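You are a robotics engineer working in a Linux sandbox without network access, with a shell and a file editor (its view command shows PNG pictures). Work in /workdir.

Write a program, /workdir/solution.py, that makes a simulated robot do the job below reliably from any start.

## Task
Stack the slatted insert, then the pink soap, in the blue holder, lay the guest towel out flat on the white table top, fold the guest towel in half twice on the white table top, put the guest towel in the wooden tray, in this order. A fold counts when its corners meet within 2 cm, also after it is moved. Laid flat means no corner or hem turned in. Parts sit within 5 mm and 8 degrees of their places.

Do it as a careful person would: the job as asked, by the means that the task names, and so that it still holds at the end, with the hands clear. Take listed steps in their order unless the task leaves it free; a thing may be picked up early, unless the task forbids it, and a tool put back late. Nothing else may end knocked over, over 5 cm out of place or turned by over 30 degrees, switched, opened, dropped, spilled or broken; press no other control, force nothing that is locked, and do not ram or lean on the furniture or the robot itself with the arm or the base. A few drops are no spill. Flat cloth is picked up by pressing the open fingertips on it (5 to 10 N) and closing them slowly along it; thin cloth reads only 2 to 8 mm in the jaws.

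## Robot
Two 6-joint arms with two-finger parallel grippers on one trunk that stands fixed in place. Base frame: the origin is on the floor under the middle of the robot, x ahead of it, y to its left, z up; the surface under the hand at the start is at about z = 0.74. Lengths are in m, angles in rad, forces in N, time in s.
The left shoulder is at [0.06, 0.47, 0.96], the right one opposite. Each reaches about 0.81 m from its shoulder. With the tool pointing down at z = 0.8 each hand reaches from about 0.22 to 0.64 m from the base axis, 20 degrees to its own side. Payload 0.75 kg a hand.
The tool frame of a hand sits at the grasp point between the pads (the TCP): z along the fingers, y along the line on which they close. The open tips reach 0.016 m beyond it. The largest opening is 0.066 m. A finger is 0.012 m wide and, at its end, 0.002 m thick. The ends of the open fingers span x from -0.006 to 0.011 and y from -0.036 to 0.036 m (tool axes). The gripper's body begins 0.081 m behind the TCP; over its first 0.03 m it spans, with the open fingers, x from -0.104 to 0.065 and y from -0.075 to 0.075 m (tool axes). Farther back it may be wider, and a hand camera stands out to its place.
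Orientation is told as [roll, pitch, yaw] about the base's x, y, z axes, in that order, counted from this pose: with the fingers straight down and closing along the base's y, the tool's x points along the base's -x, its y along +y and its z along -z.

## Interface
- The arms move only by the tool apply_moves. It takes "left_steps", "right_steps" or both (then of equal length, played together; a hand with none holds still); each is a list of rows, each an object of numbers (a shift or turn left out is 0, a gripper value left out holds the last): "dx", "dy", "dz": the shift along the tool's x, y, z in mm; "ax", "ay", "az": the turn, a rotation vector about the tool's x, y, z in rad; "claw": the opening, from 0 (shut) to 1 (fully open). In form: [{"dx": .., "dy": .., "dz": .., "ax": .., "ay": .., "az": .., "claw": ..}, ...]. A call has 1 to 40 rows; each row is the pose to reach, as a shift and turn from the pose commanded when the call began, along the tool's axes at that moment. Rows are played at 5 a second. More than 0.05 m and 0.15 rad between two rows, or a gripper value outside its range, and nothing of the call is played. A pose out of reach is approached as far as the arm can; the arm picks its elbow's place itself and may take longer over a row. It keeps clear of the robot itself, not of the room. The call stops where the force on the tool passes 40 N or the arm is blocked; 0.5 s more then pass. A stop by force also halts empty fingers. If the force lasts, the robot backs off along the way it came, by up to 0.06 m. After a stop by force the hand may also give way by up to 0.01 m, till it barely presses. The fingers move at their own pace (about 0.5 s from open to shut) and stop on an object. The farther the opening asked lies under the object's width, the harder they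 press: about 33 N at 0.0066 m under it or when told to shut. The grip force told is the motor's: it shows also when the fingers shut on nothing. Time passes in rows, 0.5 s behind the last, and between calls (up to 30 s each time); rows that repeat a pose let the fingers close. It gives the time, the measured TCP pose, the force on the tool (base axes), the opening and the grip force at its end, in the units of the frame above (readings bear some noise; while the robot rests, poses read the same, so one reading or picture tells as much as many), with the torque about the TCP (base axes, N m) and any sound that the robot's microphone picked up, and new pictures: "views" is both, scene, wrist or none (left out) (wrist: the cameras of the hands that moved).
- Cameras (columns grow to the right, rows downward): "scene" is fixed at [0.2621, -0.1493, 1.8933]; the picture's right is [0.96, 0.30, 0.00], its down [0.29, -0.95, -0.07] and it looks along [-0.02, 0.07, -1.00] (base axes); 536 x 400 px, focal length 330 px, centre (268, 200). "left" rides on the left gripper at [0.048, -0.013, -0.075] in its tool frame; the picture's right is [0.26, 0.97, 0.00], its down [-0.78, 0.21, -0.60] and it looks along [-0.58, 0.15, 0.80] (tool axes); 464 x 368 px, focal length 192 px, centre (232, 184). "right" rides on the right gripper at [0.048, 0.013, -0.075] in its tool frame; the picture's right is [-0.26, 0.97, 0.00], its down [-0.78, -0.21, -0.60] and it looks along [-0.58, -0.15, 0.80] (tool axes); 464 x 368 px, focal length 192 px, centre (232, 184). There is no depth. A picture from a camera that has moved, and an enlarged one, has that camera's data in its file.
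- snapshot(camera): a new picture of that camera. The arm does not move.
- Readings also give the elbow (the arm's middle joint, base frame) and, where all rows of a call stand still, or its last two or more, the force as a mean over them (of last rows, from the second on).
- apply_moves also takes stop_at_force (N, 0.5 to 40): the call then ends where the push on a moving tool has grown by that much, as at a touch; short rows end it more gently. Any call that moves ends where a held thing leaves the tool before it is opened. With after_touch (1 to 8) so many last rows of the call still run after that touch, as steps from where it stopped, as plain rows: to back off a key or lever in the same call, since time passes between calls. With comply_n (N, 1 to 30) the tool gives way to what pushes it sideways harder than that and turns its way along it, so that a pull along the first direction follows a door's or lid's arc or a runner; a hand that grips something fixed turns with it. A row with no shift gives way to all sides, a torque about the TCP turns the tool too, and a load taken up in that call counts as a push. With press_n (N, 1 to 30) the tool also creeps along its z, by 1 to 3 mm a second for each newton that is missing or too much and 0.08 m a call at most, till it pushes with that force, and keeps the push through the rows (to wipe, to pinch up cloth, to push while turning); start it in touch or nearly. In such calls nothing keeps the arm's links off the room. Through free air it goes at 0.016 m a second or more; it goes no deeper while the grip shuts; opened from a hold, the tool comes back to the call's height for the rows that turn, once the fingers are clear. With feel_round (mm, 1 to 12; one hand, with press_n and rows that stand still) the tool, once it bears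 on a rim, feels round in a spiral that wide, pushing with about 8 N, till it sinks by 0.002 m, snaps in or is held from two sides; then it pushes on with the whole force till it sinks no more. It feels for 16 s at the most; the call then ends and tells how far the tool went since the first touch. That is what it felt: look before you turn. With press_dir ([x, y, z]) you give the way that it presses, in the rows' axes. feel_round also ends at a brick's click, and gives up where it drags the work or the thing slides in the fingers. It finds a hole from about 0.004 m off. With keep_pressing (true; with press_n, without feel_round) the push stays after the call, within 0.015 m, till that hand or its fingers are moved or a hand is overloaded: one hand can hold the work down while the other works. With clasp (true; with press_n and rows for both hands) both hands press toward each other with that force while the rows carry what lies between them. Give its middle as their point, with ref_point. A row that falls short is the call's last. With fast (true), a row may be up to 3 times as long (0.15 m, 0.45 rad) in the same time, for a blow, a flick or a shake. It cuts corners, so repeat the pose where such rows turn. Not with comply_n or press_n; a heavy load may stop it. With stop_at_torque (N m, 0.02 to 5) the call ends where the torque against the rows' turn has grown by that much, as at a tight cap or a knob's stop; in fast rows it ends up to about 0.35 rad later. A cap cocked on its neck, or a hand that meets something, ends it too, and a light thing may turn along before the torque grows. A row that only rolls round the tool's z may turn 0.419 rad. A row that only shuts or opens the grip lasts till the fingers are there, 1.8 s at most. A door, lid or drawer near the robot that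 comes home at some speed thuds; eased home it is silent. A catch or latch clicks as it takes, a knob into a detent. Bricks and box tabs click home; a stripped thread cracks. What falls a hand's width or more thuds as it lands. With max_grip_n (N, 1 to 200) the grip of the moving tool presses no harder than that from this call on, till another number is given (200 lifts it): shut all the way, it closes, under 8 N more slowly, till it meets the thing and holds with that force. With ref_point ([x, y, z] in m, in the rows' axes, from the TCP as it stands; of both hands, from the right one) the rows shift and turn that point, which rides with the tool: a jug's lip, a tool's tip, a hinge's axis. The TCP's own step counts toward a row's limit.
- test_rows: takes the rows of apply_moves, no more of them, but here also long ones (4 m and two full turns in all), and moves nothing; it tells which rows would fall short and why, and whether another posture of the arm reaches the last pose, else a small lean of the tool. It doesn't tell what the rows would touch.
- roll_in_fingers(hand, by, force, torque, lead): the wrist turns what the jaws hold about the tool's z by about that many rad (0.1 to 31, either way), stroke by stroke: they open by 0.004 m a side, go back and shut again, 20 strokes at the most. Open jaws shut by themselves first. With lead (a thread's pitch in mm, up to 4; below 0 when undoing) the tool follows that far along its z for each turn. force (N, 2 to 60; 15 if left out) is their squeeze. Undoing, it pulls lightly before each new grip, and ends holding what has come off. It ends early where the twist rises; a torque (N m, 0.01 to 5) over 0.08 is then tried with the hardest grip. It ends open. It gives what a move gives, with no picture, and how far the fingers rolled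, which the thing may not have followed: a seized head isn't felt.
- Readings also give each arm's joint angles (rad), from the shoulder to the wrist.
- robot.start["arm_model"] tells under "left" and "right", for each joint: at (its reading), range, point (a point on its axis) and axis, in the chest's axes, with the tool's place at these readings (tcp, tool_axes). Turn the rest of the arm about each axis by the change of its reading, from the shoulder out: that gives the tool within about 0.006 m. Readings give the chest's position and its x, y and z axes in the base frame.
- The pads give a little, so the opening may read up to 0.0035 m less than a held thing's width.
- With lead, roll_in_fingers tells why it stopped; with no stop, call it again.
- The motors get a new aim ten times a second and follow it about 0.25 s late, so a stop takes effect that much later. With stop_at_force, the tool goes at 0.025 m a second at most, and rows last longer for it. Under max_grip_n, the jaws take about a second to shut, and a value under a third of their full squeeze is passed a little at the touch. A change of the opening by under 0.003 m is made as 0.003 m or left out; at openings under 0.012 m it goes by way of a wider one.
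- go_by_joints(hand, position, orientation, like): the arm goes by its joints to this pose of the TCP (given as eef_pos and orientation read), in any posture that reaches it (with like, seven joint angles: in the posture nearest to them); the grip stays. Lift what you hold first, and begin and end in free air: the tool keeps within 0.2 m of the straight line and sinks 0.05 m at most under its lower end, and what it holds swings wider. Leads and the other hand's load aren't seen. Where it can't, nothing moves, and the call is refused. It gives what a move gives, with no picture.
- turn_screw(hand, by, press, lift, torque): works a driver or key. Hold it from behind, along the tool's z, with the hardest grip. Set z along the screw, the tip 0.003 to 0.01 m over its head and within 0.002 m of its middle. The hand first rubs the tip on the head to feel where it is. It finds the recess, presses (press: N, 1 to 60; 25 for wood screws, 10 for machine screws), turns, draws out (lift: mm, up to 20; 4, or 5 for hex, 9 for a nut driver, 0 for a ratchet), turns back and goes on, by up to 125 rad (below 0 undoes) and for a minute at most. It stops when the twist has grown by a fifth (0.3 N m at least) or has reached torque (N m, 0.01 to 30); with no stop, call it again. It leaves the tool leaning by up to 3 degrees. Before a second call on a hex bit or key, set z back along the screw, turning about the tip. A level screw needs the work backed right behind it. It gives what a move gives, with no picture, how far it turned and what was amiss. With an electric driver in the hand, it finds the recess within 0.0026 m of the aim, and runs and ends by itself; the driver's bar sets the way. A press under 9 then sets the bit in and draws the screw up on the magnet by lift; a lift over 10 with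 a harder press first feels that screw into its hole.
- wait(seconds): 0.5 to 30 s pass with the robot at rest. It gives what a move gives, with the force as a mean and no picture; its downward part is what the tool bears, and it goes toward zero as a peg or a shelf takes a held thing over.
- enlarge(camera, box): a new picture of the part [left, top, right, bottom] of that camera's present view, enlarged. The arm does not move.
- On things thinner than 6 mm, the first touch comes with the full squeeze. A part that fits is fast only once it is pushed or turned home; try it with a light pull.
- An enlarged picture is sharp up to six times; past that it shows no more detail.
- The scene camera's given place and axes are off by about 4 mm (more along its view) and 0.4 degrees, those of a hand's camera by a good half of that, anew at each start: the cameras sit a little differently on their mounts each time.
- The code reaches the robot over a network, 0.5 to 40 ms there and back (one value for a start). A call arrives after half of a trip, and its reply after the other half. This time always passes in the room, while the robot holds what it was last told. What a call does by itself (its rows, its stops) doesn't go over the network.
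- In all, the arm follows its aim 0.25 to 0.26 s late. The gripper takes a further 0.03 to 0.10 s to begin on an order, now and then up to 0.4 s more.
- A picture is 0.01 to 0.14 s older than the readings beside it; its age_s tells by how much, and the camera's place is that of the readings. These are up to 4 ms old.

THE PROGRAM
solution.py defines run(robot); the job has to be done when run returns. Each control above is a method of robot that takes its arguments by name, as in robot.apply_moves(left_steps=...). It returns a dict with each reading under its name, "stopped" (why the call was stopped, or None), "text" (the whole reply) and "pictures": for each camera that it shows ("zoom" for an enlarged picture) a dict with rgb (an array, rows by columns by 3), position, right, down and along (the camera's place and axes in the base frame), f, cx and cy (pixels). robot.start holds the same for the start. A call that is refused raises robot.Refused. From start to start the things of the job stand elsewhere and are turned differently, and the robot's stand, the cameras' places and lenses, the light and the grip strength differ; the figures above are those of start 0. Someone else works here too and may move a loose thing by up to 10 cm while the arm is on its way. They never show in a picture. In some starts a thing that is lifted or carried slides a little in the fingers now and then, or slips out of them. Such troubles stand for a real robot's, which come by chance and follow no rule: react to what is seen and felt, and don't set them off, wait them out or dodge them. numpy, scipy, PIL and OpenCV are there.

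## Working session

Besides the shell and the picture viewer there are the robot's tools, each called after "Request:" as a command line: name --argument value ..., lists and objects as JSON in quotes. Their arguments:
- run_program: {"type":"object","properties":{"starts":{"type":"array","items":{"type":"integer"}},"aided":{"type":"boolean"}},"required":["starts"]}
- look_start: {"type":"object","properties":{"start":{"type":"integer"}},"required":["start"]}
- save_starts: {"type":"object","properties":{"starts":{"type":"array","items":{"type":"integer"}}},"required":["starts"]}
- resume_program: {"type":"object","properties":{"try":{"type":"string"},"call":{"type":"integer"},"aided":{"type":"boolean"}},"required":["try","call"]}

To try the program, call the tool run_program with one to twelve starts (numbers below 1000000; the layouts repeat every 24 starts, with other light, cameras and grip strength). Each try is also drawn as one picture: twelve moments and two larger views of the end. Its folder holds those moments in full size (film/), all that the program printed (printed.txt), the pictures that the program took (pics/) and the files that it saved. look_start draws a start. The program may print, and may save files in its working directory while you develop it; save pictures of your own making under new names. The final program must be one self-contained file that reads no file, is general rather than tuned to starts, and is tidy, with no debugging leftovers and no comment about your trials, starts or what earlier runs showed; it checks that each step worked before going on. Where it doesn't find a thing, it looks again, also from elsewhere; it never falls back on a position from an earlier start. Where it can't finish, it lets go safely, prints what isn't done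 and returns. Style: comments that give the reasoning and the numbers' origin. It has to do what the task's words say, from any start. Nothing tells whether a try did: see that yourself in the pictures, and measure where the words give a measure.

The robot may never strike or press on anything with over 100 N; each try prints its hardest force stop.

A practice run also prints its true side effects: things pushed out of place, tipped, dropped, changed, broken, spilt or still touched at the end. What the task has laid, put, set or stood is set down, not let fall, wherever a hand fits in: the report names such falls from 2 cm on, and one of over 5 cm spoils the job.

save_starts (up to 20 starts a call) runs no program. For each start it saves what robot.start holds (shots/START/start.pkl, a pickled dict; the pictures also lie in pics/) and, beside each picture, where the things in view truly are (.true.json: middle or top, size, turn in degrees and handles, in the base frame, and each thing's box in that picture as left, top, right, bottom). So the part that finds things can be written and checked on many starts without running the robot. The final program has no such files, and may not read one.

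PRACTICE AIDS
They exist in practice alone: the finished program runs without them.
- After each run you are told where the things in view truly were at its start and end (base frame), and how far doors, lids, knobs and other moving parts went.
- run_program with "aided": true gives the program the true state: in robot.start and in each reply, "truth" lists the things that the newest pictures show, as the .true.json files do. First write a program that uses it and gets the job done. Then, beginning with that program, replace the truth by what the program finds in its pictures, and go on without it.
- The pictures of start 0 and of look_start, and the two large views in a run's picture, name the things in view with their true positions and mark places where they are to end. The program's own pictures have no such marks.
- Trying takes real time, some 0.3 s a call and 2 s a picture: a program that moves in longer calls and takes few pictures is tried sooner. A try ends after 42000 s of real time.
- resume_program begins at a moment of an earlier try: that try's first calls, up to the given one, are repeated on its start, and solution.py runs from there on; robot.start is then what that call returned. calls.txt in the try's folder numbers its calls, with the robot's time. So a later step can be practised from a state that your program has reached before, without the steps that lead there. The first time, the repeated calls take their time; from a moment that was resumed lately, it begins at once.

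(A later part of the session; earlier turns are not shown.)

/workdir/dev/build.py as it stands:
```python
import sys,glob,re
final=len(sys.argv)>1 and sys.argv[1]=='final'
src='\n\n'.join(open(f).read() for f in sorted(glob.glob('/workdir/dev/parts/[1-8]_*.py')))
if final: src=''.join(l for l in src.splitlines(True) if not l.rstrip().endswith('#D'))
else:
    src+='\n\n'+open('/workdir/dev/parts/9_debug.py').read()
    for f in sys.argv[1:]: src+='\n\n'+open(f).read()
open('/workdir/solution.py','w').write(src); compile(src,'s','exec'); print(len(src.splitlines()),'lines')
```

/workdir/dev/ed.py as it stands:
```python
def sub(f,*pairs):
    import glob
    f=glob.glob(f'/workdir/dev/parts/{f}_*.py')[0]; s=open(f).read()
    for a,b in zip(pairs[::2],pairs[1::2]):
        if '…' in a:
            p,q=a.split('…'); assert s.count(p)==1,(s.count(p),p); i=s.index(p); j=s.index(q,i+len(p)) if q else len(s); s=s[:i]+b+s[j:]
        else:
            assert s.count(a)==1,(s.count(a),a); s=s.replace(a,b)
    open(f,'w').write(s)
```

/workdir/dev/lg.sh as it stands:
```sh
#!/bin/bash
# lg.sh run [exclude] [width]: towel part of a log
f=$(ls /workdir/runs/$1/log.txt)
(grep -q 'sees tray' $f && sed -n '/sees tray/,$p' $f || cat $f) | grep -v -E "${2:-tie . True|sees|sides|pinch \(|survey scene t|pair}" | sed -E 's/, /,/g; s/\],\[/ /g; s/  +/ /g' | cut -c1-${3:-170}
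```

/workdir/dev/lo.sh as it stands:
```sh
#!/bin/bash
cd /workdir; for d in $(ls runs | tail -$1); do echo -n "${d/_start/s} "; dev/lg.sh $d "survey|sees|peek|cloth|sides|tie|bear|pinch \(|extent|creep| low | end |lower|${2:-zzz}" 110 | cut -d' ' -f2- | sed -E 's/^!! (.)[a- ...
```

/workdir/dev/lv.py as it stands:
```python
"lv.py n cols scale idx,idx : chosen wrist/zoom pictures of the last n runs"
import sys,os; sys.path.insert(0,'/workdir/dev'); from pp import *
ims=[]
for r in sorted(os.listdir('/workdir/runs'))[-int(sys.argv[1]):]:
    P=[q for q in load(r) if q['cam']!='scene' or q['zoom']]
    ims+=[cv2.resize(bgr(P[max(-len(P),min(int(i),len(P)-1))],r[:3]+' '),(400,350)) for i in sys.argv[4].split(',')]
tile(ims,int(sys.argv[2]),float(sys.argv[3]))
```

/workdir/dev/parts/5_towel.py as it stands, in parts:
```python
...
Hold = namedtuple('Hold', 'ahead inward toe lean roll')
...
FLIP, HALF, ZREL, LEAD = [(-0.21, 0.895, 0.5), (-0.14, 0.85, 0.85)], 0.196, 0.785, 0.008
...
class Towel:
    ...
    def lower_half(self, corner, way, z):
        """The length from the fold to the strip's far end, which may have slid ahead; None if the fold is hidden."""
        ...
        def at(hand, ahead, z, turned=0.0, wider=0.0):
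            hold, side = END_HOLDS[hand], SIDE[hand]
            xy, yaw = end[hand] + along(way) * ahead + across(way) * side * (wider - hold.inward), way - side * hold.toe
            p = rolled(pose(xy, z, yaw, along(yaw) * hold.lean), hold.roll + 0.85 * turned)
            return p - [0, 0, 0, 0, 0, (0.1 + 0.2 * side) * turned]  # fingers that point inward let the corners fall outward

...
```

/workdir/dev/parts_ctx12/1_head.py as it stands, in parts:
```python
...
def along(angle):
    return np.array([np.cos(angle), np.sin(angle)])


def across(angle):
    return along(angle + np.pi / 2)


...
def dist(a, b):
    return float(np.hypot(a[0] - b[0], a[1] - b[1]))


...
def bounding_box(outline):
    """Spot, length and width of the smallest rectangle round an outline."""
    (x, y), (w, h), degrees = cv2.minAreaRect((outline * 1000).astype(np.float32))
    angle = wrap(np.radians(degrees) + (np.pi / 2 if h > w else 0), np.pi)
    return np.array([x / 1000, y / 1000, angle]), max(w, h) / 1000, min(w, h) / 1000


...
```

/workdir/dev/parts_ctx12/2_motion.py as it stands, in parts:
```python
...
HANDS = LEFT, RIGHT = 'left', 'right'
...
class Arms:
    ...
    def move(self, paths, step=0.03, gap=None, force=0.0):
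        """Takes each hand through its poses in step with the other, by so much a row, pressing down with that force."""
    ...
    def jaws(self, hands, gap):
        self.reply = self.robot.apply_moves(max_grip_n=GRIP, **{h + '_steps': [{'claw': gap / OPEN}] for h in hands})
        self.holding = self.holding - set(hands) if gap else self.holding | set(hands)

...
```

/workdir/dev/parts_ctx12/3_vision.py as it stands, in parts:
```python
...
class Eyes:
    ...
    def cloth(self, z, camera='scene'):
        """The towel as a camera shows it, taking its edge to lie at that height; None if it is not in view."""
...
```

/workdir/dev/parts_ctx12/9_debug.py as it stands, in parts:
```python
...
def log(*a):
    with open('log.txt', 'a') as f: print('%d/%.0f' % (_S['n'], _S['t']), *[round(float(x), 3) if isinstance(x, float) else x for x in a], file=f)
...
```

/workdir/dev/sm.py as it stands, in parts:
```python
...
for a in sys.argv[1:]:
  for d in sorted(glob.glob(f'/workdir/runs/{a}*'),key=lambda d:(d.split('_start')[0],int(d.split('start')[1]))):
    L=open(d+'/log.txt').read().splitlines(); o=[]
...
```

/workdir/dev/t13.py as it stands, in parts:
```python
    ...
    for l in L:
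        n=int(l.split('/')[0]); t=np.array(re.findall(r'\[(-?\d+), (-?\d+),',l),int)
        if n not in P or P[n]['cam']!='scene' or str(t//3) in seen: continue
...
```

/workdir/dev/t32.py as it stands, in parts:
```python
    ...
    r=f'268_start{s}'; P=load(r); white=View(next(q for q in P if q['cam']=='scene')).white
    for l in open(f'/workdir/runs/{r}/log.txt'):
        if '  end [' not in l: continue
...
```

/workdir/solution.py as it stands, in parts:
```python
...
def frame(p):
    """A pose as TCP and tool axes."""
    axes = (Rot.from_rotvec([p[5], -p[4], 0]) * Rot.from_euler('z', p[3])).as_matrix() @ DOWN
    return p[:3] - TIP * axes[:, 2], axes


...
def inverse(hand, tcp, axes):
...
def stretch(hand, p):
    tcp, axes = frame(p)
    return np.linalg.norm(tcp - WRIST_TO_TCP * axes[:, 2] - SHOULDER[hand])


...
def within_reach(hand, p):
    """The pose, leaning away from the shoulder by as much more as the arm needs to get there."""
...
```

```bash
cd /workdir; dev/lo.sh 3 "size|gaps"; python3 dev/lv.py 3 6 .7 -2,-1
```

```text
277s58 VAR left=(0.019,0.019,0.7,0.4,0);NOTE g48/64z787;half 64 68 -214 0 -95;half 64 69 -196 2 -65;half 64 69 -194 2 -62;Q [[-19,-12,0 -26,-4,2 -33,8,20]] max 34;land [[22,8,-1 -11,16,19]] slid 3 top 775;
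278s50 VAR left=(0.019,0.019,0.7,0.4,0);NOTE g68/56z782;half 77 83 -218 -1 -95;half 77 82 -197 -1 -59;Q [[-3,15,7 -10,16,17 -29,15,30]] max 33;land [[-28,7,27 -9,8,14]] slid 1 top 773;
279s52 VAR left=(0.019,0.019,0.7,0.4,0);NOTE g66/95z791;half 80 79 -210 0 -95;half 79 74 -196 1 -71;Q [[3,1,7 -13,6,17 -12,4,22]] max 17;land [[-13,4,19 -14,6,14]] slid 2 top 779;
```

View /workdir/m1.png

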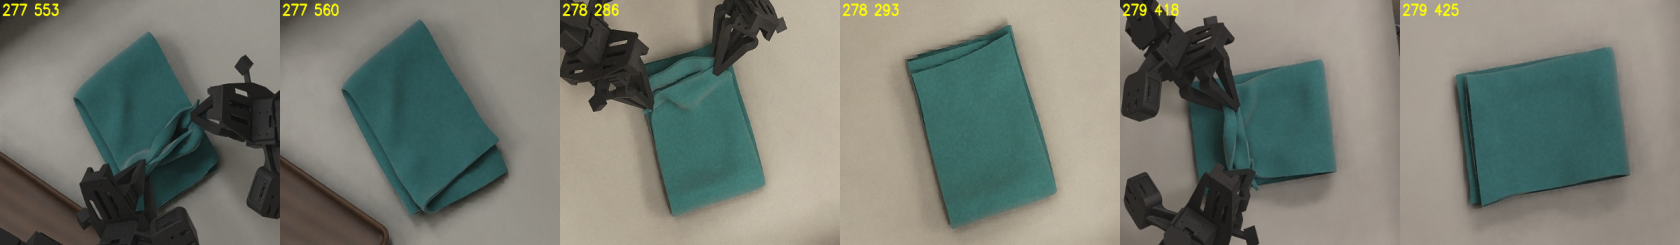

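```bash
cd /workdir; python3 - <<'E'
import sys; sys.path.insert(0,'dev')
from ed import sub
sub(5,"FLIP, HALF, ZREL, LEAD = [(-0.21, 0.895, 0.5), (-0.14, 0.85, 0.85)], 0.196, 0.785, 0.008\n","",
"Hold(0.023, 0.020, 0.7, 0.4, 0.0)","Hold(0.020, 0.019, 0.7, 0.4, 0.0)",
"        end = {LEFT: corner + across(way) * 0.009…        arms.jaws(HANDS, 0.04)",'''        # The right hand leads by 8 mm; else the left one would pull alone, and turn the lower half.
        end = {LEFT: corner + across(way) * 0.005, RIGHT: corner + along(way) * 0.008 - across(way) * (dist(near_left, near_right) + 0.002)}
        path = [(-0.21, 0.895, 0.5), (-0.14, 0.85, 0.85), (-0.09, 0.785, 1.0)]
        # Let go, the end springs 5 to 8 cm ahead of the hands, so it is the fold's place that tells where it
        # will land. The fold rolls on by about half of the hands' way, and they go on till it is at the middle.
        for _ in range(5):
            arms.move({h: [at(h, *stage) for stage in path] for h in HANDS}, step=0.02)
            ahead, length = path[-1][0], self.lower_half(corner, way, cloth.z)
            further = min(-0.06 if length is None else ahead + 1.6 * (length - self.half_length), -0.04)
            if further < ahead + 0.003:
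                break
            path = [(further, 0.785, 1.0)]
''',
"        self.facing = 0.0  # about","        self.half_length = 0.193  # of the second fold's lower half: half of the towel, less what the bend takes up\n        self.facing = 0.0  # about",
"Laid 8 mm to the right","Laid 14 mm to the right","/ 2 - 0.008\n","/ 2 - 0.014\n",
"""so the first attempts are held to a closer fit
        else:
""","""so the first attempts are held to a closer fit
        else:  # the bend's share differs from towel to towel, so the next fold allows for the way that this one missed
            overhang = bounding_box(cloth.outline)[1] - self.half_length
            self.half_length = np.clip(self.half_length + (0.003 if overhang > 0.014 else -0.003), 0.187, 0.199)
""")
sub(6,"towel.step, 28)","towel.step, 36)")
E
python3 dev/build.py
```

```text
1548 lines
```

Request:
run_program --starts '[74,80,95,89]' --aided true

```text
start 74: the program ran to its end; ended at 1039 s after 743 calls; force stops 0; side effects: none; picture: runs/280_start74/film.png
truly, at the start (base frame, m): soap holder middle [0.513, -0.071, 0.748], turned -22.0 degrees; slatted insert middle [0.435, 0.377, 0.748], turned 62.0 degrees; guest soap middle [0.695, 0.188, 0.753], turned 84.0 degrees; guest towel middle [0.274, 0.198, 0.761], its own corners [[0.251, 0.295, 0.743], [0.238, 0.162, 0.743], [0.233, 0.136, 0.788], [0.341, 0.313, 0.743]], 26% lying open; white table top top [0.52, -0.12, 0.74], turned -90.0 degrees; towel tray top [0.482, -0.442, 0.746], turned -84.0 degrees
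truly, at the end (base frame, m): soap holder middle [0.535, -0.044, 0.748], turned -28.0 degrees; slatted insert middle [0.538, -0.049, 0.76], turned 147.0 degrees; guest soap middle [0.494, 0.008, 0.764], turned 149.0 degrees; guest towel middle [0.485, -0.443, 0.759], its own corners [[0.57, -0.369, 0.758], [0.579, -0.374, 0.759], [0.57, -0.374, 0.767], [0.561, -0.355, 0.749]], 28% lying open; white table top top [0.52, -0.12, 0.74], turned -90.0 degrees; towel tray top [0.482, -0.442, 0.746], turned -84.0 degrees
Setback: the pinch did not take the cloth
t946 insert [1, 17] z0.754 soap [1, 0] z0.776
t979 insert [1, 17] z0.754 soap [12, 0] z0.776
Setback: the holder is not where it was
Setback: the holder is not where it was
Setback: the holder is not where it was
Not done: the soap still in its place

start 80: the program ran to its end; ended at 1156 s after 800 calls; force stops 0; side effects: none; picture: runs/280_start80/film.png
truly, at the start (base frame, m): soap holder middle [0.545, 0.161, 0.748], turned -109.0 degrees; slatted insert middle [0.562, 0.308, 0.748], turned -36.0 degrees; guest soap middle [0.656, -0.129, 0.753], turned 147.0 degrees; guest towel middle [0.327, 0.184, 0.76], its own corners [[0.331, 0.287, 0.743], [0.28, 0.162, 0.743], [0.264, 0.058, 0.757], [0.417, 0.287, 0.743]], 29% lying open; white table top top [0.57, -0.17, 0.74], turned -90.0 degrees; towel tray top [0.561, -0.392, 0.746], turned -102.0 degrees
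truly, at the end (base frame, m): soap holder middle [0.544, 0.163, 0.748], turned -113.0 degrees; slatted insert middle [0.543, 0.162, 0.754], turned 67.0 degrees; guest soap middle [0.544, 0.162, 0.776], turned -113.0 degrees; guest towel middle [0.561, -0.385, 0.76], its own corners [[0.674, -0.359, 0.759], [0.671, -0.361, 0.754], [0.668, -0.341, 0.75], [0.662, -0.351, 0.774]], 27% lying open; white table top top [0.57, -0.17, 0.74], turned -90.0 degrees; towel tray top [0.561, -0.392, 0.746], turned -102.0 degrees
t1125 insert [1, 0] z0.754 soap [2, 0] z0.776
t1153 insert [1, 0] z0.754 soap [1, 0] z0.776
Done.

start 95: the program ran to its end; ended at 1554 s after 985 calls; force stops 0; side effects: none; picture: runs/280_start95/film.png
truly, at the start (base frame, m): soap holder middle [0.467, 0.173, 0.748], turned -134.0 degrees; slatted insert middle [0.377, 0.294, 0.748], turned 146.0 degrees; guest soap middle [0.599, -0.081, 0.753], turned -37.0 degrees; guest towel middle [0.252, 0.125, 0.759], its own corners [[0.283, 0.209, 0.743], [0.196, 0.118, 0.743], [0.242, -0.002, 0.743], [0.366, 0.196, 0.743]], 32% lying open; white table top top [0.47, -0.17, 0.74], turned -90.0 degrees; towel tray top [0.408, -0.452, 0.746], turned -92.0 degrees; wooden tray middle [0.408, -0.452, 0.751], turned -92.0 degrees
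truly, at the end (base frame, m): soap holder middle [0.458, 0.175, 0.748], turned -140.0 degrees; slatted insert middle [0.456, 0.177, 0.754], turned -141.0 degrees; guest soap middle [0.459, 0.177, 0.776], turned 40.0 degrees; guest towel middle [0.356, 0.249, 0.749], its own corners [[0.374, 0.055, 0.748], [0.316, 0.383, 0.751], [0.367, 0.374, 0.743], [0.342, 0.045, 0.753]], 45% lying open; white table top top [0.47, -0.17, 0.74], turned -90.0 degrees; towel tray top [0.408, -0.452, 0.746], turned -92.0 degrees
t1522 insert [3, 17] z0.754 soap [1, 0] z0.776
t1552 insert [3, 17] z0.754 soap [2, 0] z0.776
Not done: the towel laid out, folded twice and in the tray

start 89: the program ran to its end; ended at 1635 s after 1062 calls; force stops 0; side effects: guest towel is still touched; picture: runs/280_start89/film.png
truly, at the start (base frame, m): soap holder middle [0.505, 0.113, 0.748], turned 142.0 degrees; slatted insert middle [0.553, 0.29, 0.748], turned -156.0 degrees; guest soap middle [0.676, 0.141, 0.753], turned 91.0 degrees; guest towel middle [0.349, 0.366, 0.76], its own corners [[0.339, 0.466, 0.743], [0.307, 0.335, 0.743], [0.301, 0.24, 0.758], [0.431, 0.479, 0.743]], 29% lying open; white table top top [0.57, 0.03, 0.74], turned -90.0 degrees; towel tray top [0.469, -0.241, 0.746], turned -91.0 degrees; wooden tray middle [0.469, -0.241, 0.751], turned -91.0 degrees
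truly, at the end (base frame, m): soap holder middle [0.514, 0.114, 0.748], turned 143.0 degrees; slatted insert middle [0.511, 0.116, 0.754], turned 142.0 degrees; guest soap middle [0.514, 0.117, 0.776], turned 143.0 degrees; guest towel middle [0.062, -0.239, 0.907], its own corners [[0.074, -0.17, 0.86], [0.101, -0.182, 0.839], [0.107, -0.178, 0.854], [0.093, -0.165, 0.859]], 11% lying open; white table top top [0.57, 0.03, 0.74], turned -90.0 degrees; towel tray top [0.469, -0.241, 0.746], turned -91.0 degrees
Setback: the pinch did not take the cloth
Setback: the move stopped: stopped in row 2 (right hand): the held thing left the tool; the commanded pose is now the measured one
t1602 insert [3, 17] z0.754 soap [2, 0] z0.776
t1632 insert [4, 17] z0.754 soap [3, 0] z0.776
Not done: the towel laid out, folded twice and in the tray
```

```bash
cd /workdir; python3 dev/sm.py 280
```

```text
* 280s74 737/1029 sh ch ci ci ci ss cs .D .D ..285:!pinch did not take cloth ..319:F1(-2,-5)(9,-17) .g54/82z781 .362:Q13 M4=13 n8.8 n8.8 .412:Q28 REDO .D .D ...543:F1(-1,-5)(13,-18) .g65/85z787 .586:Q14 M4=14 n9.9 n9.2 .637:Q28 .654:Q27 .671:Q26 M3=10 push ss sh 721:!holder is not where it was sh 729:!holder is not where it was sh 737:!holder is not where it was | t979 insert [1,17] z0.754 soap [12,0] z0.776 Not done: the soap still in its place
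* 280s80 798/1153 ci sh ch ci ss cs cs .D 230:anch ...276:F1(7,3)(3,-8) .g56/86z786 .321:Q21 M4=20 REDO .D .D .D .D .D ...521:F1(-4,-11)(14,-21) .g55/81z777 .564:Q24 M? REDO .D ...676:F1(-3,-4)(7,-15) .g44/77z781 .717:Q16 M4=15 n7.9 n7.4 .764:Q20 M3=15 push | t1153 insert [1,0] z0.754 soap [1,0] z0.776 Done.
* 280s89 1059/1632 ch ci ci ss cs .D .D .D .D .D ..317:F1(4,-4)(9,-10) .g56/84z777 .361:Q34 REDO 370:!pinch did not take cloth .D .D .D .D ....573:anch ..602:F1(-3,-7)(1,-11) .g59/84z782 .645:Q31 .663:Q31 M4=32 REDO .D .D .D 741:anch .D .D .D .D .D .D ..945:F1(-7,-6)(11,-19) .g53/80z791 .991:Q11 .1007:Q11 M4=11 1044:!row 2 (right hand): held thing left tool; co push | t1632 insert [4,17] z0.754 soap [3,0] z0.776 Not done: the towel laid out,folded twice and in the tray
* 280s95 983/1552 ch ci ci ss cs .D ...230:F1(-1,-6)(11,-13) .g60/124z782 .276:Q18 M4=18 REDO .D .D .D .D .D .D .D ..496:F1(-4,-6)(-1,-13) .g48/100z782 .540:Q21 M4=20 REDO .D .D .D .D .D .D .D .D .D .D .D ...853:F1(-7,-4)(7,-14) .g44/136z783 888:reach 893:anch 894:anch .896:Q30 M? REDO .D .D .D push | t1552 insert [3,17] z0.754 soap [2,0] z0.776 Not done: the towel laid out,folded twice and in the tray
```

```bash
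cd /workdir; cat > dev/f2.py <<'E'
"f2.py runs : fold details in the quarter's own axes (u along, v left), layers L1..L4 relative to L2"
import sys,glob,re,json,numpy as np
for a in sys.argv[1:]:
  for d in sorted(glob.glob(f'/workdir/runs/{a}*')):
    L=open(d+'/log.txt').read().splitlines(); order=None; C=None; out=''; half=''
    for l in L:
        n=l.split('/')[0]; t=l.split(' ',1)[1].strip()
        if t.startswith('cloth') and 'TRUE' in t:
            v=re.findall(r'\[\[.*\]\]|\[[^\[\]]*\]',t); spot,size,C=[np.array(json.loads(x)) for x in v]
        if t.startswith('lower'): Z=np.array(json.loads(t[t.index(']] ')+3:]))[:,2]
        if t.startswith('FOLD1'): f1='F1'+''.join('(%s,%s)'%m for m in re.findall(r'\[(-?\d+), (-?\d+),',t))
        if t.startswith('NOTE g'): g=t[5:].split('z')[0]
        if t.startswith('end ['):
            if 'Z' not in dir(): Z=C[:,2]; f1=''
            far=np.flatnonzero(C[:,0]>400); near=np.flatnonzero(C[:,0]<=400)
            order=list(far[np.argsort(Z[far])])+list(near[np.argsort(-Z[near])]); first=True
        if t.startswith('half'): v=t.split(); half='len%s@%s'%(int(v[4])-int(v[3]),v[5])
        if t.startswith('REL 2') and order:
            an=spot[2]/1000; R=np.array([[np.cos(an),np.sin(an)],[-np.sin(an),np.cos(an)]]); c=((C[order]-C[order[1]])[:,:2]@R.T).round().astype(int)
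            if first: out+='\n%s:%s %s %s %s %dx%d'%(d.split('/')[-1].replace('_start','s'),n,f1,g,half,*size); first=False
            out+=' | '+' '.join('%d,%d'%tuple(c[k]) for k in (0,2,3))+' Q'+t.split()[-1]
        if t.startswith('nip'): out+=' n'
    print(out[1:])
E
python3 dev/f2.py 280 268_start70 268_start58 245
```

```text
280s74:362 F1(-2,-5)(9,-17) g54/82 len193@-56 207x143 | -4,2 9,4 1,0 Q13 n n | -9,19 11,-1 0,-1 Q28
280s74:586 F1(-1,-5)(13,-18) g65/85 len193@-52 205x142 | -6,2 7,-3 0,-9 Q14 n n | -8,15 9,-7 1,-6 Q28 | -8,14 9,-6 0,-6 Q27 | -8,15 9,-6 0,-5 Q26
280s80:321 F1(7,3)(3,-8) g56/86 len194@-57 198x148 | 2,-8 1,4 -10,8 Q21
280s80:564 F1(-4,-11)(14,-21) g55/81 len189@-55 205x142 | -13,6 11,9 6,6 Q24
280s80:717 F1(-3,-4)(7,-15) g44/77 len195@-64 202x145 | -4,3 2,5 -12,9 Q16 n n | -9,18 2,3 -12,7 Q20
280s89:361 F1(4,-4)(9,-10) g56/84 len193@-52 223x142 | -4,-2 29,-11 3,-2 Q34
280s89:645 F1(-3,-7)(1,-11) g59/84 len191@-45 214x146 | -7,4 20,-9 2,-3 Q31 | -7,4 21,-10 3,-4 Q31
280s89:991 F1(-7,-6)(11,-19) g53/80 len198@-70 200x142 | -7,8 -1,4 -6,0 Q11 | -7,8 -2,4 -7,-1 Q11
280s95:276 F1(-1,-6)(11,-13) g60/124 len191@-40 210x150 | -5,0 13,1 -4,1 Q18
280s95:540 F1(-4,-6)(-1,-13) g48/100 len200@-41 213x145 | -6,4 8,-12 -9,-6 Q21
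280s95:896 F1(-7,-4)(7,-14) g44/136 len203@-47 206x152 | -6,2 -14,-22 -24,-19 Q30
268s70:439 F1(6,-1)(16,-18) g70/85  199x140 | -4,-7 -6,4 -9,-7 Q11 n n | -6,-1 -4,2 -11,-2 Q11
268s58:375 F1(8,5)(0,1) g48/54  259x144 | 5,-9 34,-28 -131,-32 Q166
268s58:548 F1(6,9)(8,-7) g61/61  224x146 | 7,-8 44,7 25,6 Q44
268s58:685 F1(1,3)(8,-14) g54/102  201x148 | 2,-2 17,4 12,2 Q17 | 3,-2 17,3 12,2 Q17 | -6,8 17,2 21,27 Q35
245s48:286 F1(0,-1)(11,-14) g54/124  199x147 | -1,-8 3,5 -7,4 Q14 n n | -1,0 4,5 -9,6 Q13
245s51:465 F1(-6,-3)(-7,-11) g76/56  204x139 | -4,5 8,-1 -2,1 Q14 | -4,5 8,-1 -3,1 Q14 n n | -4,25 10,-4 -3,2 Q32
245s51:819 F1(4,-2)(6,-6) g56/86  205x142 | -3,-5 10,4 -10,5 Q19 | -2,-5 9,4 -9,6 Q18
245s65:343 F1(8,-3)(17,-13) g61/68  199x142 | -4,-8 0,3 -8,-3 Q12 | -3,-7 0,4 -11,-1 Q12 n n | -3,-3 0,3 -13,0 Q13
245s66:634 F1(-1,2)(6,-10) g103/182  202x155 | 1,-1 27,-7 10,8 Q28
```

```bash
cd /workdir; awk -F/ '$1>=672' runs/280_start74/log.txt | sed 's/, /,/g' | cut -c1-170 | head -50; grep -h "size 2" runs/280_start{74,80}/log.txt | cut -c1-50; grep -h '!!' runs/280*/log.txt | cut -c1-260; awk -F/ '$1>=1025 && $1<1050' runs/280_start89/log.txt | cut -c1-120
```

```text
673/929 survey scene t [494,-444,104] 1.00 e[12,-2,-1]
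673/929   extent [104,85] -15
688/946   prongs [4,3,3,4] 4 1.5 False
688/946   prongs [4,3,3,4] 3 0.376 [[9,-4],[2,-6]]
688/946 NOTE M3=10
690/946 survey scene h [571,315,-765] 0.55 e[10,-1,3] i [572,313,-745] 0.56 e[11,-2,6] s [571,316,-766] 0.98 e[11,-1,1]
690/946 push [ 0.571  0.315 -0.765] [ 0.524 -0.073 -0.389] 1.223 [ 0.573  0.342  0.748 -1.666 -0.029 -0.299] [ 0.517 -0.037  0.748 -1.318  0.125 -0.484]
692/951   sees soap [1,1,8] 0.83
692/951   tie l True [-1,-2,-2,-2,-5,0] rest [0,1] 82
703/979 survey scene h [545,-47,-484] 0.57 e[10,-3,5] i [546,-48,-465] 0.60 e[11,-3,6] s [544,-35,-488] 0.97 e[11,-3,1]
706/979 survey scene h [545,-47,-486] 0.57 e[10,-3,3] i [546,-48,-465] 0.60 e[11,-3,6] s [544,-35,-488] 0.97 e[11,-3,1]
706/979 slide soap right [ 0.544 -0.035  0.766  0.732  0.223  0.2  ] [0.44  0.08  0.766 0.732 0.259 0.294]
708/985   sees soap [5,17,-36] 0.22
708/985   tie r True [0,-8,-15,15,-26,-45] rest [0,1] 98
711/989   bear 2.0 [775] [6.5]
719/1001 survey scene h [545,-47,-478] 0.72 e[10,-3,10] i [548,-51,-560] 0.84 e[9,-2,16] s [506,6,-527] 0.79 e[10,-1,49]
719/1001 slide holder left [ 0.545 -0.047  0.763 -0.817  0.413 -0.44 ] [ 0.58   0.32   0.763 -0.817  0.137 -0.146]
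721/1006   sees holder False 0.0
721/1006 SETBACK the holder is not where it was
727/1012 survey scene h [545,-47,-480] 0.73 e[10,-3,9] i [548,-51,-557] 0.84 e[9,-2,19] s [505,7,-513] 0.81 e[10,-1,46]
727/1012 slide holder left [ 0.545 -0.047  0.763 -0.817  0.413 -0.44 ] [ 0.58   0.32   0.763 -0.817  0.137 -0.146]
729/1018   sees holder False 0.0
729/1018 SETBACK the holder is not where it was
735/1024 survey scene h [545,-47,-477] 0.73 e[10,-3,12] i [548,-51,-559] 0.88 e[10,-2,17] s [504,7,-510] 0.84 e[10,-1,31]
735/1024 slide holder left [ 0.545 -0.047  0.763 -0.817  0.413 -0.44 ] [ 0.58   0.32   0.763 -0.817  0.137 -0.146]
737/1029   sees holder False 0.0
737/1029 SETBACK the holder is not where it was
362/497   size 2 [207, 143] [143, 140] 0.947
412/553   size 2 [207, 166] [114, 164] 0.859
586/834   size 2 [205, 142] [142, 142] 0.959
637/891   size 2 [208, 164] [150, 163] 0.909
654/910   size 2 [209, 164] [149, 164] 0.905
671/929   size 2 [208, 163] [149, 163] 0.909
321/446   size 2 [198, 148] [140, 147] 0.949
564/830   size 2 [205, 142] [139, 141] 0.961
717/1053   size 2 [202, 145] [140, 145] 0.944
764/1107   size 2 [202, 160] [150, 151] 0.924
1044/1595   !! right stopped in row 2 (right hand): the held thing left the tool; the commanded pose is now the measured one [] [ 0.419  0.048  0.749 -0.062  0.056  0.898] [ 0.419  0.046  0.75  -0.064  0.052  0.9  ]
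888/1396   !! left None ['row 2 (row 2: joint 2 at its end (1 is at the shoulder); short by 0.012 m and 0.052 rad)'] [ 0.47   0.062  0.785 -0.582 -0.523 -0.563] [ 0.464  0.055  0.788 -0.6   -0.529 -0.56 ]
888/1396   !! right False ['row 2 (row 2: joint 2 at its end (1 is at the shoulder); short by 0.012 m and 0.052 rad)'] [ 0.479 -0.027  0.785  1.295 -0.591  0.832] [ 0.462 -0.022  0.787  1.313 -0.558  0.857]
1027/1579   tie r True [-4, 3, 0, -29, -12, 6] rest [0, 1] 60
1033/1586   bear 2.0 [761] [9.3]
1041/1592   creep -7 [14, -7, 2, -21, 32, 6]
1044/1595   !! right stopped in row 2 (right hand): the held thing left the tool; the commanded pose is now the measured
1044/1595 SETBACK the move stopped: stopped in row 2 (right hand): the held thing left the tool; the commanded pose is n
1049/1602 survey scene h [580, 403, -1015] 0.59 e[5, 0, -2] i [578, 405, -1018] 0.54 e[4, -1, 12] s [582, 404, -1012] 0.
1049/1602 push [ 0.58   0.403 -1.015] [ 0.51   0.113 -0.651] 0.582 [ 0.59   0.429  0.748 -1.938 -0.108 -0.28 ] [ 0.511  
```

```bash
cd /workdir; cat dev/parts/4_stack.py
```

```text
# ------------------------------------------------------------------ holder, insert and soap

OVER_RIM = TABLE_Z + SHAPES['holder'].height + 0.002  # fingertips that open any lower wedge in the holder and lift it


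def mismatch(a, b):
    """Distance and angle between two spots of things that look the same when turned end for end."""
    return dist(a, b), abs(wrap(a[2] - b[2], np.pi))


def grasp_pose(thing, spot, floor):
    """Upright, closing across the short side. The holder is as wide as the open jaws, so it is taken by its wall."""
    wall = 0.031 if thing == 'holder' else 0.0
    z = floor + (0.006 if thing == 'soap' else 0.008)
    return pose(spot[:2] + across(spot[2]) * wall, z if floor == TABLE_Z else max(z, OVER_RIM), spot[2])


def astray(shift, turn):
    """The cost of a holder that stands so far from home: 1 for about half of the 5 cm or 30 degrees allowed."""
    return (shift / 0.025) ** 2 + (wrap(turn, np.pi) / 0.2) ** 2


def plan_push(holder, home, left_edge, spare=0.0):
    """The best straight push towards home: its cost, and the hand's first and last pose. The open fingers cage the
    trailing corner, one on each of its sides; that guides the slippery holder as long as both of them push."""
    offsets, share = np.linspace(-0.04, 0.04, 9), np.array([0, 1])
    dx, dy, turn, lean = (g.reshape(-1, 1) for g in np.meshgrid(offsets, offsets, np.linspace(-0.4, 0.4, 9), [0.3, 0.5, 0.7]))
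    shift = np.array([home[0] + dx - holder[0], home[1] + dy - holder[1]])
    way, length = np.arctan2(shift[1], shift[0]), np.hypot(*shift)
    slants = wrap(way - holder[2], np.pi) - turn * share  # of the way against the holder's length
    side = np.sign(slants[:, :1])
    margins = np.clip(np.minimum(side * slants, np.pi / 2 - side * slants), 1e-3, None)  # till one finger pushes alone
    # With the fingers so turned and 27 mm behind the holder's middle, their joint force runs through that middle.
    yaws, leans = way - slants + side * 1.05 - 0.16 * slants, 0.3 + (lean - 0.3) * share  # leaning, they stay off the soap
    fingers = holder[:2, None, None] + shift * share - along(yaws) * 0.027
    wrists = fingers - along(yaws) * ((WRIST_TO_TCP + TIP) * np.sin(leans) + 0.02 * (1 - share))
    wall = left_edge + 0.075  # the wall is 14 cm beyond the table, and the wrist 5 cm thick
    barred = (np.hypot(*wrists - SHOULDER[LEFT][:2, None, None]) > STRETCH + 0.012 - spare) | (wrists[1] > wall - spare)
    costs = astray(np.hypot(dx, dy), holder[2] + turn - home[2]) + lean + 0.2 * length / margins ** 2
    costs = np.where(barred | (abs(turn) > 2 * length), np.inf, costs).mean(1)
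    k = np.argmin(costs)
    unwound = yaws[k] - yaws[k, 0] + easy_yaw(LEFT, holder, yaws[k, 0])
    return costs[k], *(pose(xy, TABLE_Z + 0.008, yaw, along(yaw) * by) for xy, yaw, by in zip(fingers[:, k].T, unwound, leans[k]))


class Stack:
    """Builds the stack with the left hand, which must stand upright to seat a part. Where the holder is too far
    for that, or in the towel's way, it is borrowed: set down elsewhere while empty, and pushed home afterwards."""

    def __init__(self, arms, eyes, towel):
        self.arms, self.eyes, self.towel = arms, eyes, towel
        self.home, self.borrowed = None, False  # where the holder stood when a hand first touched it
        self.grid = eyes.grid[::2, ::2].reshape(-1, 2)

    @staticmethod
    def beyond(xy):
        """How far a place lies outside the reach of the upright left hand, with 15 mm to spare for its bias."""
        return np.linalg.norm(xy[..., :2] - SHOULDER[LEFT][:2], axis=-1) - (STRETCH - 0.015)

    def crowding(self, thing, spot, starts, ends):
        """By how much a thing would come too near to others on each of some straight ways."""
        radius = np.hypot(*SHAPES[thing][:2]) / 2
        clutter = self.eyes.clutter()
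        clutter = clutter[np.linalg.norm(clutter - spot[:2], axis=1) > radius + 0.02]  # its top is seen displaced
        return np.array([max(radius + 0.015 - off_segment(clutter, a, b).min(), 0) for a, b in zip(starts, ends)])

    def free_spot(self, thing, spot, clear_of):
        """The nearest free place in reach and clear of another spot; for a thing that must slide there, the way must be free too."""
        places = self.grid[(self.beyond(self.grid) < -0.015) & (np.linalg.norm(self.grid - clear_of[:2], axis=1) > 0.12)]
        cost = np.linalg.norm(places - spot[:2], axis=1) + 20 * self.crowding(thing, spot, places, places)
        if self.beyond(spot) > 0.01:
            cost += 5 * self.crowding(thing, spot, [spot[:2]] * len(places), places)
        return np.r_[places[np.argmin(cost)], spot[2]]

    def berth(self, holder):
        """The spot to stack at: in reach, free, out of the towel's way, and so turned that one push takes the holder home."""
        places = self.grid[(self.beyond(self.grid) < 0) & (self.grid[:, 1] < self.eyes.left_edge - 0.07)]
        spots = [np.r_[p, self.home[2] + turn] for p in places[places[:, 0] > 0.54] for turn in np.linspace(-0.36, 0.36, 5)]
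        spots = np.array([s for s in spots if not self.towel.needs(s)])
        costs = [plan_push(s, self.home, self.eyes.left_edge, spare=0.015)[0] + 5 * dist(s, self.home) for s in spots]
        return spots[np.argmin(costs + 50 * self.crowding('holder', holder, spots[:, :2], spots[:, :2]))]

    def slide(self, thing, spot, goal, top):
        """Draws a thing over the table with two fingertips on its top, which a leaning hand can do from afar."""
        arms, hand = self.arms, min(HANDS, key=lambda h: max(dist(SHOULDER[h], spot), dist(SHOULDER[h], goal)))
        yaw = azimuth(hand, spot)
        start, end = (within_reach(hand, pose(s, top, yaw, along(yaw) * 0.2)) for s in (spot, goal))
        log('slide', thing, hand, start, end)  #D
        self.eyes.hover(hand, start, thing, spot)
        self.borrowed |= thing == 'holder'
        arms.move({hand: [shifted(start, dz=0.035), shifted(start, dz=0.012)]}, step=0.006, gap=0.025)
        arms.bear([hand], 2.0)
        arms.move({hand: at_height(end, arms.aim[hand][2])}, step=0.008, force=2.0)
        arms.move({hand: shifted(arms.aim[hand], dz=0.03)}, step=0.01)

    def carry(self, thing, spots, goal, seat=None):
        """Lifts a thing just clear of the others, so that a slip is no fall, and sets it down at a spot or in its seat."""
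        arms, spot = self.arms, spots[thing].copy()
        floor = floor_under(thing, spot, spots)
        spot[2] = azimuth(LEFT, spot) + np.pi / 2 + wrap(spot[2] - azimuth(LEFT, spot) - np.pi / 2, np.pi)  # near wall
        turn = wrap(goal[2] - spot[2], np.pi)
        grasp, place = grasp_pose(thing, spot, floor), grasp_pose(thing, np.r_[goal[:2], spot[2] + turn], TABLE_Z)
        grasp[3] = easy_yaw(LEFT, (spot + goal) / 2, spot[2] + turn / 2, np.pi) - turn / 2
        place[3] = grasp[3] + turn
        log('carry', thing, spot, goal)  #D
        from_afar = seat and dist(spot, goal) > 0.04
        if from_afar:  # what is held will hide most of the holder, so the hand is tied to it while still empty
            self.eyes.hover(LEFT, place, 'holder', goal)
        bias_at_holder = arms.bias[LEFT]
        self.eyes.hover(LEFT, grasp, thing, spot, floor)
        self.borrowed |= thing == 'holder'
        arms.move({LEFT: shifted(grasp, dz=0.028)}, step=0.01, gap=0.025 if thing == 'holder' else OPEN)
        arms.settle(LEFT)
        arms.move({LEFT: grasp}, step=0.005)
        arms.settle(LEFT)
        if arms.where(LEFT)[2] > grasp[2] + 0.0015:  # fingertips that press on something would stick to it
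            arms.move({LEFT: at_height(grasp, arms.where(LEFT)[2])})
        arms.jaws([LEFT], 0.0)
        width, taken_at = arms.gap(LEFT), arms.where(LEFT)[2]
        log('  gap', width, 'z', mm(taken_at - floor), arms.reply['left_contact_force'])  #D
        if abs(width - (0.005 if thing == 'holder' else SHAPES[thing].width)) > 0.004:
            raise Setback(f'the jaws did not close on the {thing}')
        place[2] = taken_at - floor + (seat or TABLE_Z)
        heap = self.eyes.whole['scene'].sample(self.eyes.whole['scene'].mask('towel'), np.linspace(spot[:2], goal[:2]))
        height = taken_at - floor + TABLE_Z + (0.09 if np.nansum(heap) > 2 else 0.05 if thing == 'holder' else 0.04)
        arms.move({LEFT: at_height(grasp, height)}, step=0.01)
        if from_afar:
            arms.bias[LEFT] = bias_at_holder
            aside = across(place[3]) * np.copysign(0.085, across(place[3]) @ (SHOULDER[LEFT][:2] - goal[:2]))
            arms.move({LEFT: at_height(shifted(place, *aside + along(place[3]) * 0.015), height)}, step=0.02)
            footprint = goal[:2] + 0.8 * (shell('holder', goal, 0)[:, :2] - goal[:2])
            log('  bare', self.eyes.view(LEFT).bare(footprint).mean())  #D
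            if self.eyes.view(LEFT).bare(footprint).mean() > 0.15:
                raise Setback('the holder is not where it was')
        arms.move({LEFT: at_height(place, height)}, step=0.02)
        arms.move({LEFT: shifted(place, dz=0.014)}, step=0.005)
        arms.settle(LEFT)
        if seat:  # the part may have slid in the fingers
            hand = arms.where(LEFT)
            held, score = self.eyes.view(LEFT).fit(thing, hand[[0, 1, 3]], seat + hand[2] - place[2])
            log('  held', held is not None and mm(np.r_[held[:2] - hand[:2], wrap(held[2] - hand[3], np.pi)]), round(score, 2))  #D
            if score > 0.55 and dist(held, hand) < 0.025:
                place = shifted(place, *hand[:2] - held[:2])
                arms.move({LEFT: shifted(place, dz=0.012)}, step=0.005)
                arms.settle(LEFT)
        arms.move({LEFT: at_height(place, max(place[2], OVER_RIM if seat else 0))}, step=0.004)
        log('  down', mm(arms.where(LEFT) - place), arms.gap(LEFT), arms.reply['left_contact_force'])  #D
        arms.jaws([LEFT], width + 0.014)
        for _ in range(3):
            if arms.gap(LEFT) < width + 0.011:  # the tips have met the holder's walls after all: let go a little higher
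                log('  WEDGED', arms.gap(LEFT))  #D
                arms.jaws([LEFT], 0.0)
                arms.move({LEFT: shifted(arms.aim[LEFT], dz=0.003)})
                arms.jaws([LEFT], width + 0.014)
        arms.move({LEFT: shifted(arms.aim[LEFT], dz=0.04)}, step=0.008)

    def seat(self, part, play=0.003):
        """Takes the next step towards seating a part. True once it is seen to sit."""
        spots = self.eyes.find(['holder', part])
        holder = self.towel.stack = spots['holder']
        offset, angle = mismatch(spots[part], holder)
        if offset < play and angle < play * 30:  # the task's 5 mm and 8 degrees, less what a picture may be off
            return True
        thing, goal, site = part, holder, holder
        if offset > 0.04 and (self.beyond(holder) > 0.01 or self.towel.needs(holder, slack=0.01)):
            self.home = self.home if self.borrowed else holder
            site = self.berth(holder)
            thing, goal = 'holder', site
            for other in {part, 'soap'} & set(spots):
                if dist(spots[other], site) < 0.095:
                    thing, goal = other, self.free_spot(other, spots[other], site)
        if thing == 'holder' and part == 'soap':  # the insert in it leaves no room for a finger, but takes it along
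            self.slide(thing, holder, goal, SEAT['soap'])
        elif self.beyond(spots[thing]) > (0.02 if offset < 0.04 else 0.01):
            top = SEAT['insert'] if thing == 'holder' else TABLE_Z + SHAPES[thing].height
            self.slide(thing, spots[thing], self.free_spot(thing, spots[thing], site), top)
        elif goal is not holder:
            self.carry(thing, spots, goal)
        else:  # the insert has some play, and the soap is to sit in the middle of both
            under = spots.get('insert', holder) if part == 'soap' else holder
            aim = holder[:2] + np.clip(under[:2] - holder[:2], -0.003, 0.003) / 2
            if offset < 0.006:  # a near miss tends to repeat itself
                aim += (aim - spots[part][:2]) / 2
            self.carry(part, spots, np.r_[aim, holder[2]], SEAT[part])
        return False

    def bring_home(self):
        """Pushes a borrowed holder back. True once it is seen well inside the 5 cm and 30 degrees that are allowed."""
        if not self.borrowed:
            return True
        arms, spots = self.arms, self.eyes.find(['holder'])
        holder = spots['holder']
        offset, angle = mismatch(holder, self.home)
        if offset < 0.04 and angle < 0.42:
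            return True
        cost, start, end = plan_push(holder, self.home, self.eyes.left_edge)
        if cost > astray(offset, angle) + 1:
            raise Setback('no push would bring the holder nearer to where it stood')
        log('push', holder, self.home, cost, start, end)  #D

        def behind(p, back, up):
            return shifted(p, *along(p[3]) * -back, up)

        top = next(thing for thing in ('soap', 'insert', 'holder') if thing in spots and dist(spots[thing], holder) < 0.04)
        self.eyes.hover(LEFT, pose(holder, 0, start[3]), top, spots[top], SEAT.get(top, TABLE_Z), height=0.085)
        arms.move({LEFT: [behind(start, 0.05, 0.08), behind(start, 0.033, 0.017)]}, step=0.015)
        arms.settle(LEFT)
        arms.move({LEFT: [behind(start, 0.023, 0), start, end, behind(end, 0.023, 0), behind(end, 0.043, 0.05)]}, step=0.006)
        return False
```

```bash
cd /workdir; python3 dev/pp.py 3 .8 280s74:690z,692,703z,708,719z,721
```

```text
(no output)
```

View /workdir/m1.png

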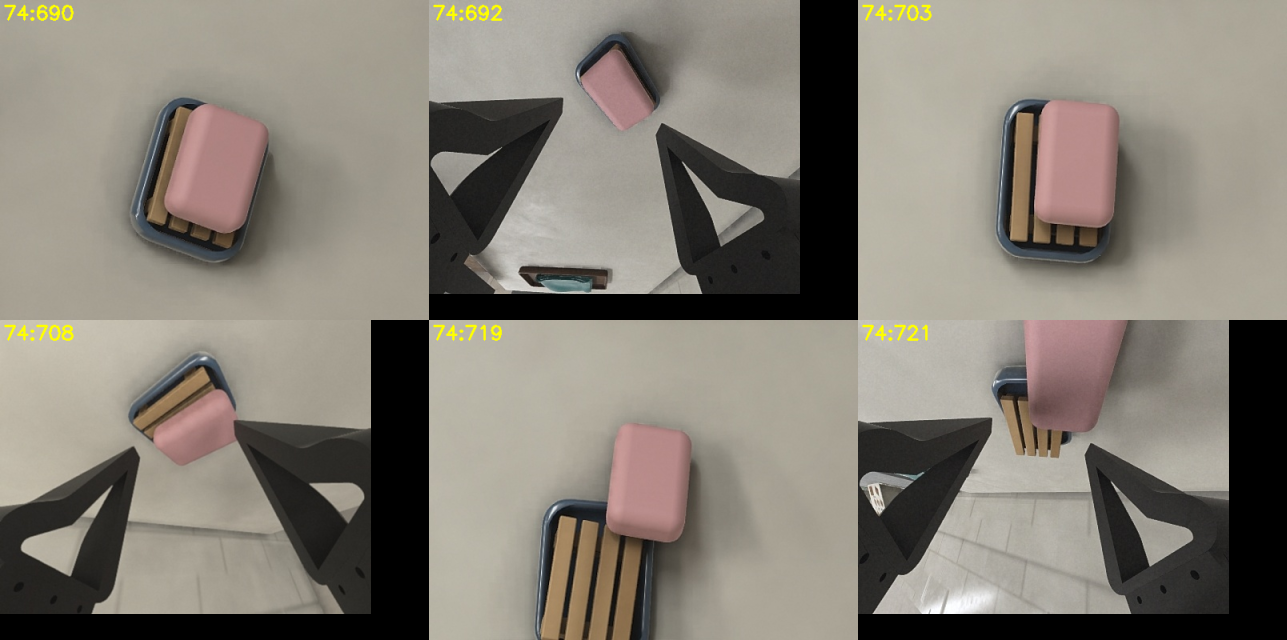

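```bash
cd /workdir; sed -n 690,703p runs/280_start74/calls.txt | cut -c1-200; python3 - <<'E'
import sys; sys.path.insert(0,'/workdir')
from solution import *
s=np.array([0.573,0.342,0.748,-1.666,-0.029,-0.299]); e=np.array([0.517,-0.037,0.748,-1.318,0.125,-0.484])
for t in np.linspace(0,1,11):
    p=s+(e-s)*t; print(round(t,1), round(stretch(LEFT,p),3), inverse(LEFT,*frame(within_reach(LEFT,p))), within_reach(LEFT,p)[4:])
E
grep -h " push " runs/2[4-9]*/log.txt | cut -c1-170; grep -h "^t" runs/2[4-9]*/printed.txt
```

```text
690 946.0 s enlarge
691 950.6 s apply_moves
692 950.7 s snapshot
693 953.5 s apply_moves
694 954.2 s apply_moves
695 954.9 s apply_moves
696 963.6 s apply_moves
697 972.1 s apply_moves
698 973.6 s apply_moves
699 978.4 s apply_moves
700 979.1 s go_by_joints
701 979.1 s snapshot
702 979.1 s enlarge
703 979.4 s enlarge
0.0 0.523 [-0.124  0.863  1.254 -0.349  1.044  1.722] [-0.029 -0.299]
0.1 0.52 [-0.191  0.854  1.276 -0.377  0.997  1.644] [-0.014 -0.318]
0.2 0.519 [-0.259  0.853  1.282 -0.401  0.954  1.563] [ 0.002 -0.336]
0.3 0.52 [-0.327  0.86   1.273 -0.42   0.917  1.477] [ 0.017 -0.354]
0.4 0.524 [-0.394  0.875  1.249 -0.432  0.885  1.387] [ 0.033 -0.373]
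0.5 0.53 [-0.46   0.899  1.207 -0.437  0.86   1.291] [ 0.048 -0.391]
0.6 0.539 [-0.524  0.931  1.148 -0.434  0.842  1.189] [ 0.063 -0.41 ]
0.7 0.549 [-0.586  0.973  1.068 -0.422  0.834  1.081] [ 0.079 -0.428]
0.8 0.562 [-0.646  1.028  0.962 -0.401  0.838  0.965] [ 0.094 -0.447]
0.9 0.577 [-0.703  1.102  0.819 -0.369  0.86   0.842] [ 0.11  -0.466]
1.0 0.593 [-0.756  1.17   0.698 -0.353  0.838  0.741] [ 0.148 -0.509]
357/482 push [0.6   0.395 0.485] [0.479 0.133 0.488] 0.436 [ 0.603  0.421  0.748 -1.71  -0.042 -0.297] [ 0.482  0.16   0.748 -1.71  -0.042 -0.297]
895/1338 push [ 0.574  0.418 -0.166] [ 0.642  0.228 -0.489] 0.425 [ 0.561  0.442  0.748 -1.047  0.15  -0.26 ] [ 0.638  0.255  0.748 -1.395  0.053 -0.295]
427/579 push [ 0.585  0.42  -0.844] [ 0.515  0.121 -0.658] 0.568 [ 0.59   0.446  0.748 -1.741 -0.051 -0.296] [ 0.513  0.148  0.748 -1.509  0.019 -0.299]
688/954 push [ 0.601  0.528 -0.55 ] [ 0.675  0.409 -0.489] 0.582 [ 0.599  0.555  0.748 -1.516  0.017 -0.3  ] [ 0.66   0.436  0.748 -1.4    0.051 -0.296]
869/1346 push [ 0.578  0.323 -0.752] [ 0.51  -0.074 -0.39 ] 1.218 [ 0.58   0.35   0.748 -1.643 -0.022 -0.299] [ 0.503 -0.048  0.748 -1.295  0.136 -0.481]
966/1403 push [ 0.568  0.334 -1.11 ] [ 0.511  0.148 -1.259] 0.441 [ 0.58   0.358  0.748 -2.039 -0.135 -0.268] [ 0.526  0.17   0.748 -2.155 -0.165 -0.25 ]
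975/1576 push [0.553 0.573 1.236] [0.497 0.294 1.486] 3.849 [ 0.536  0.594  0.748 -0.888  0.189 -0.233] [ 0.5    0.315  0.748 -0.888  0.189 -0.233]
934/1558 push [0.596 0.465 0.385] [0.58  0.311 0.185] 0.554 [ 0.604  0.491  0.748 -1.88  -0.091 -0.286] [ 0.594  0.334  0.748 -2.112 -0.155 -0.257]
508/672 push [0.579 0.318 0.659] [ 0.529 -0.024  1.015] 0.596 [ 0.579  0.345  0.748 -1.554  0.005 -0.3  ] [ 0.519  0.001  0.748 -1.206  0.107 -0.28 ]
690/946 push [ 0.571  0.315 -0.765] [ 0.524 -0.073 -0.389] 1.223 [ 0.573  0.342  0.748 -1.666 -0.029 -0.299] [ 0.517 -0.037  0.748 -1.318  0.125 -0.484]
784/1125 push [0.578 0.375 0.894] [0.557 0.154 1.247] 0.707 [ 0.57   0.401  0.748 -1.291  0.083 -0.288] [ 0.542  0.176  0.748 -0.943  0.176 -0.243]
1049/1602 push [ 0.58   0.403 -1.015] [ 0.51   0.113 -0.651] 0.582 [ 0.59   0.429  0.748 -1.938 -0.108 -0.28 ] [ 0.511  0.14   0.748 -1.59  -0.006 -0.3  ]
974/1527 push [0.582 0.337 0.43 ] [0.474 0.177 0.798] 0.791 [ 0.587  0.363  0.748 -1.749 -0.053 -0.295] [ 0.47   0.204  0.748 -1.401  0.051 -0.296]
t482 insert [2, 17] z0.754 soap [2, 0] z0.776
t512 insert [3, 0] z0.754 soap [2, 0] z0.776
t1333 insert [3, 0] z0.754 soap [3, 0] z0.776
t1364 insert [2, 0] z0.754 soap [2, 0] z0.776
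t579 insert [3, 0] z0.754 soap [1, 0] z0.776
t607 insert [3, 17] z0.754 soap [1, 17] z0.776
t949 insert [1, 0] z0.754 soap [1, 0] z0.776
t979 insert [1, 0] z0.754 soap [1, 17] z0.776
t1340 insert [1, 17] z0.754 soap [1, 0] z0.776
t1495 insert [0, 0] z0.754 soap [1, 0] z0.776
t1403 insert [3, 0] z0.754 soap [1, 17] z0.776
t1428 insert [2, 0] z0.754 soap [1, 17] z0.776
t618 insert [2, 0] z0.754 soap [0, 17] z0.776
t627 insert [2, 0] z0.754 soap [0, 17] z0.776
t1570 insert [1, 35] z0.754 soap [2, 17] z0.776
t1605 insert [1, 17] z0.754 soap [3, 17] z0.776
t1551 insert [0, 17] z0.754 soap [0, 17] z0.776
t1584 insert [1, 17] z0.754 soap [1, 17] z0.776
t672 insert [4, 0] z0.754 soap [4, 0] z0.776
t702 insert [3, 0] z0.754 soap [2, 0] z0.776
t946 insert [1, 17] z0.754 soap [1, 0] z0.776
t979 insert [1, 17] z0.754 soap [12, 0] z0.776
t1125 insert [1, 0] z0.754 soap [2, 0] z0.776
t1153 insert [1, 0] z0.754 soap [1, 0] z0.776
t1602 insert [3, 17] z0.754 soap [2, 0] z0.776
t1632 insert [4, 17] z0.754 soap [3, 0] z0.776
t1522 insert [3, 17] z0.754 soap [1, 0] z0.776
t1552 insert [3, 17] z0.754 soap [2, 0] z0.776
```

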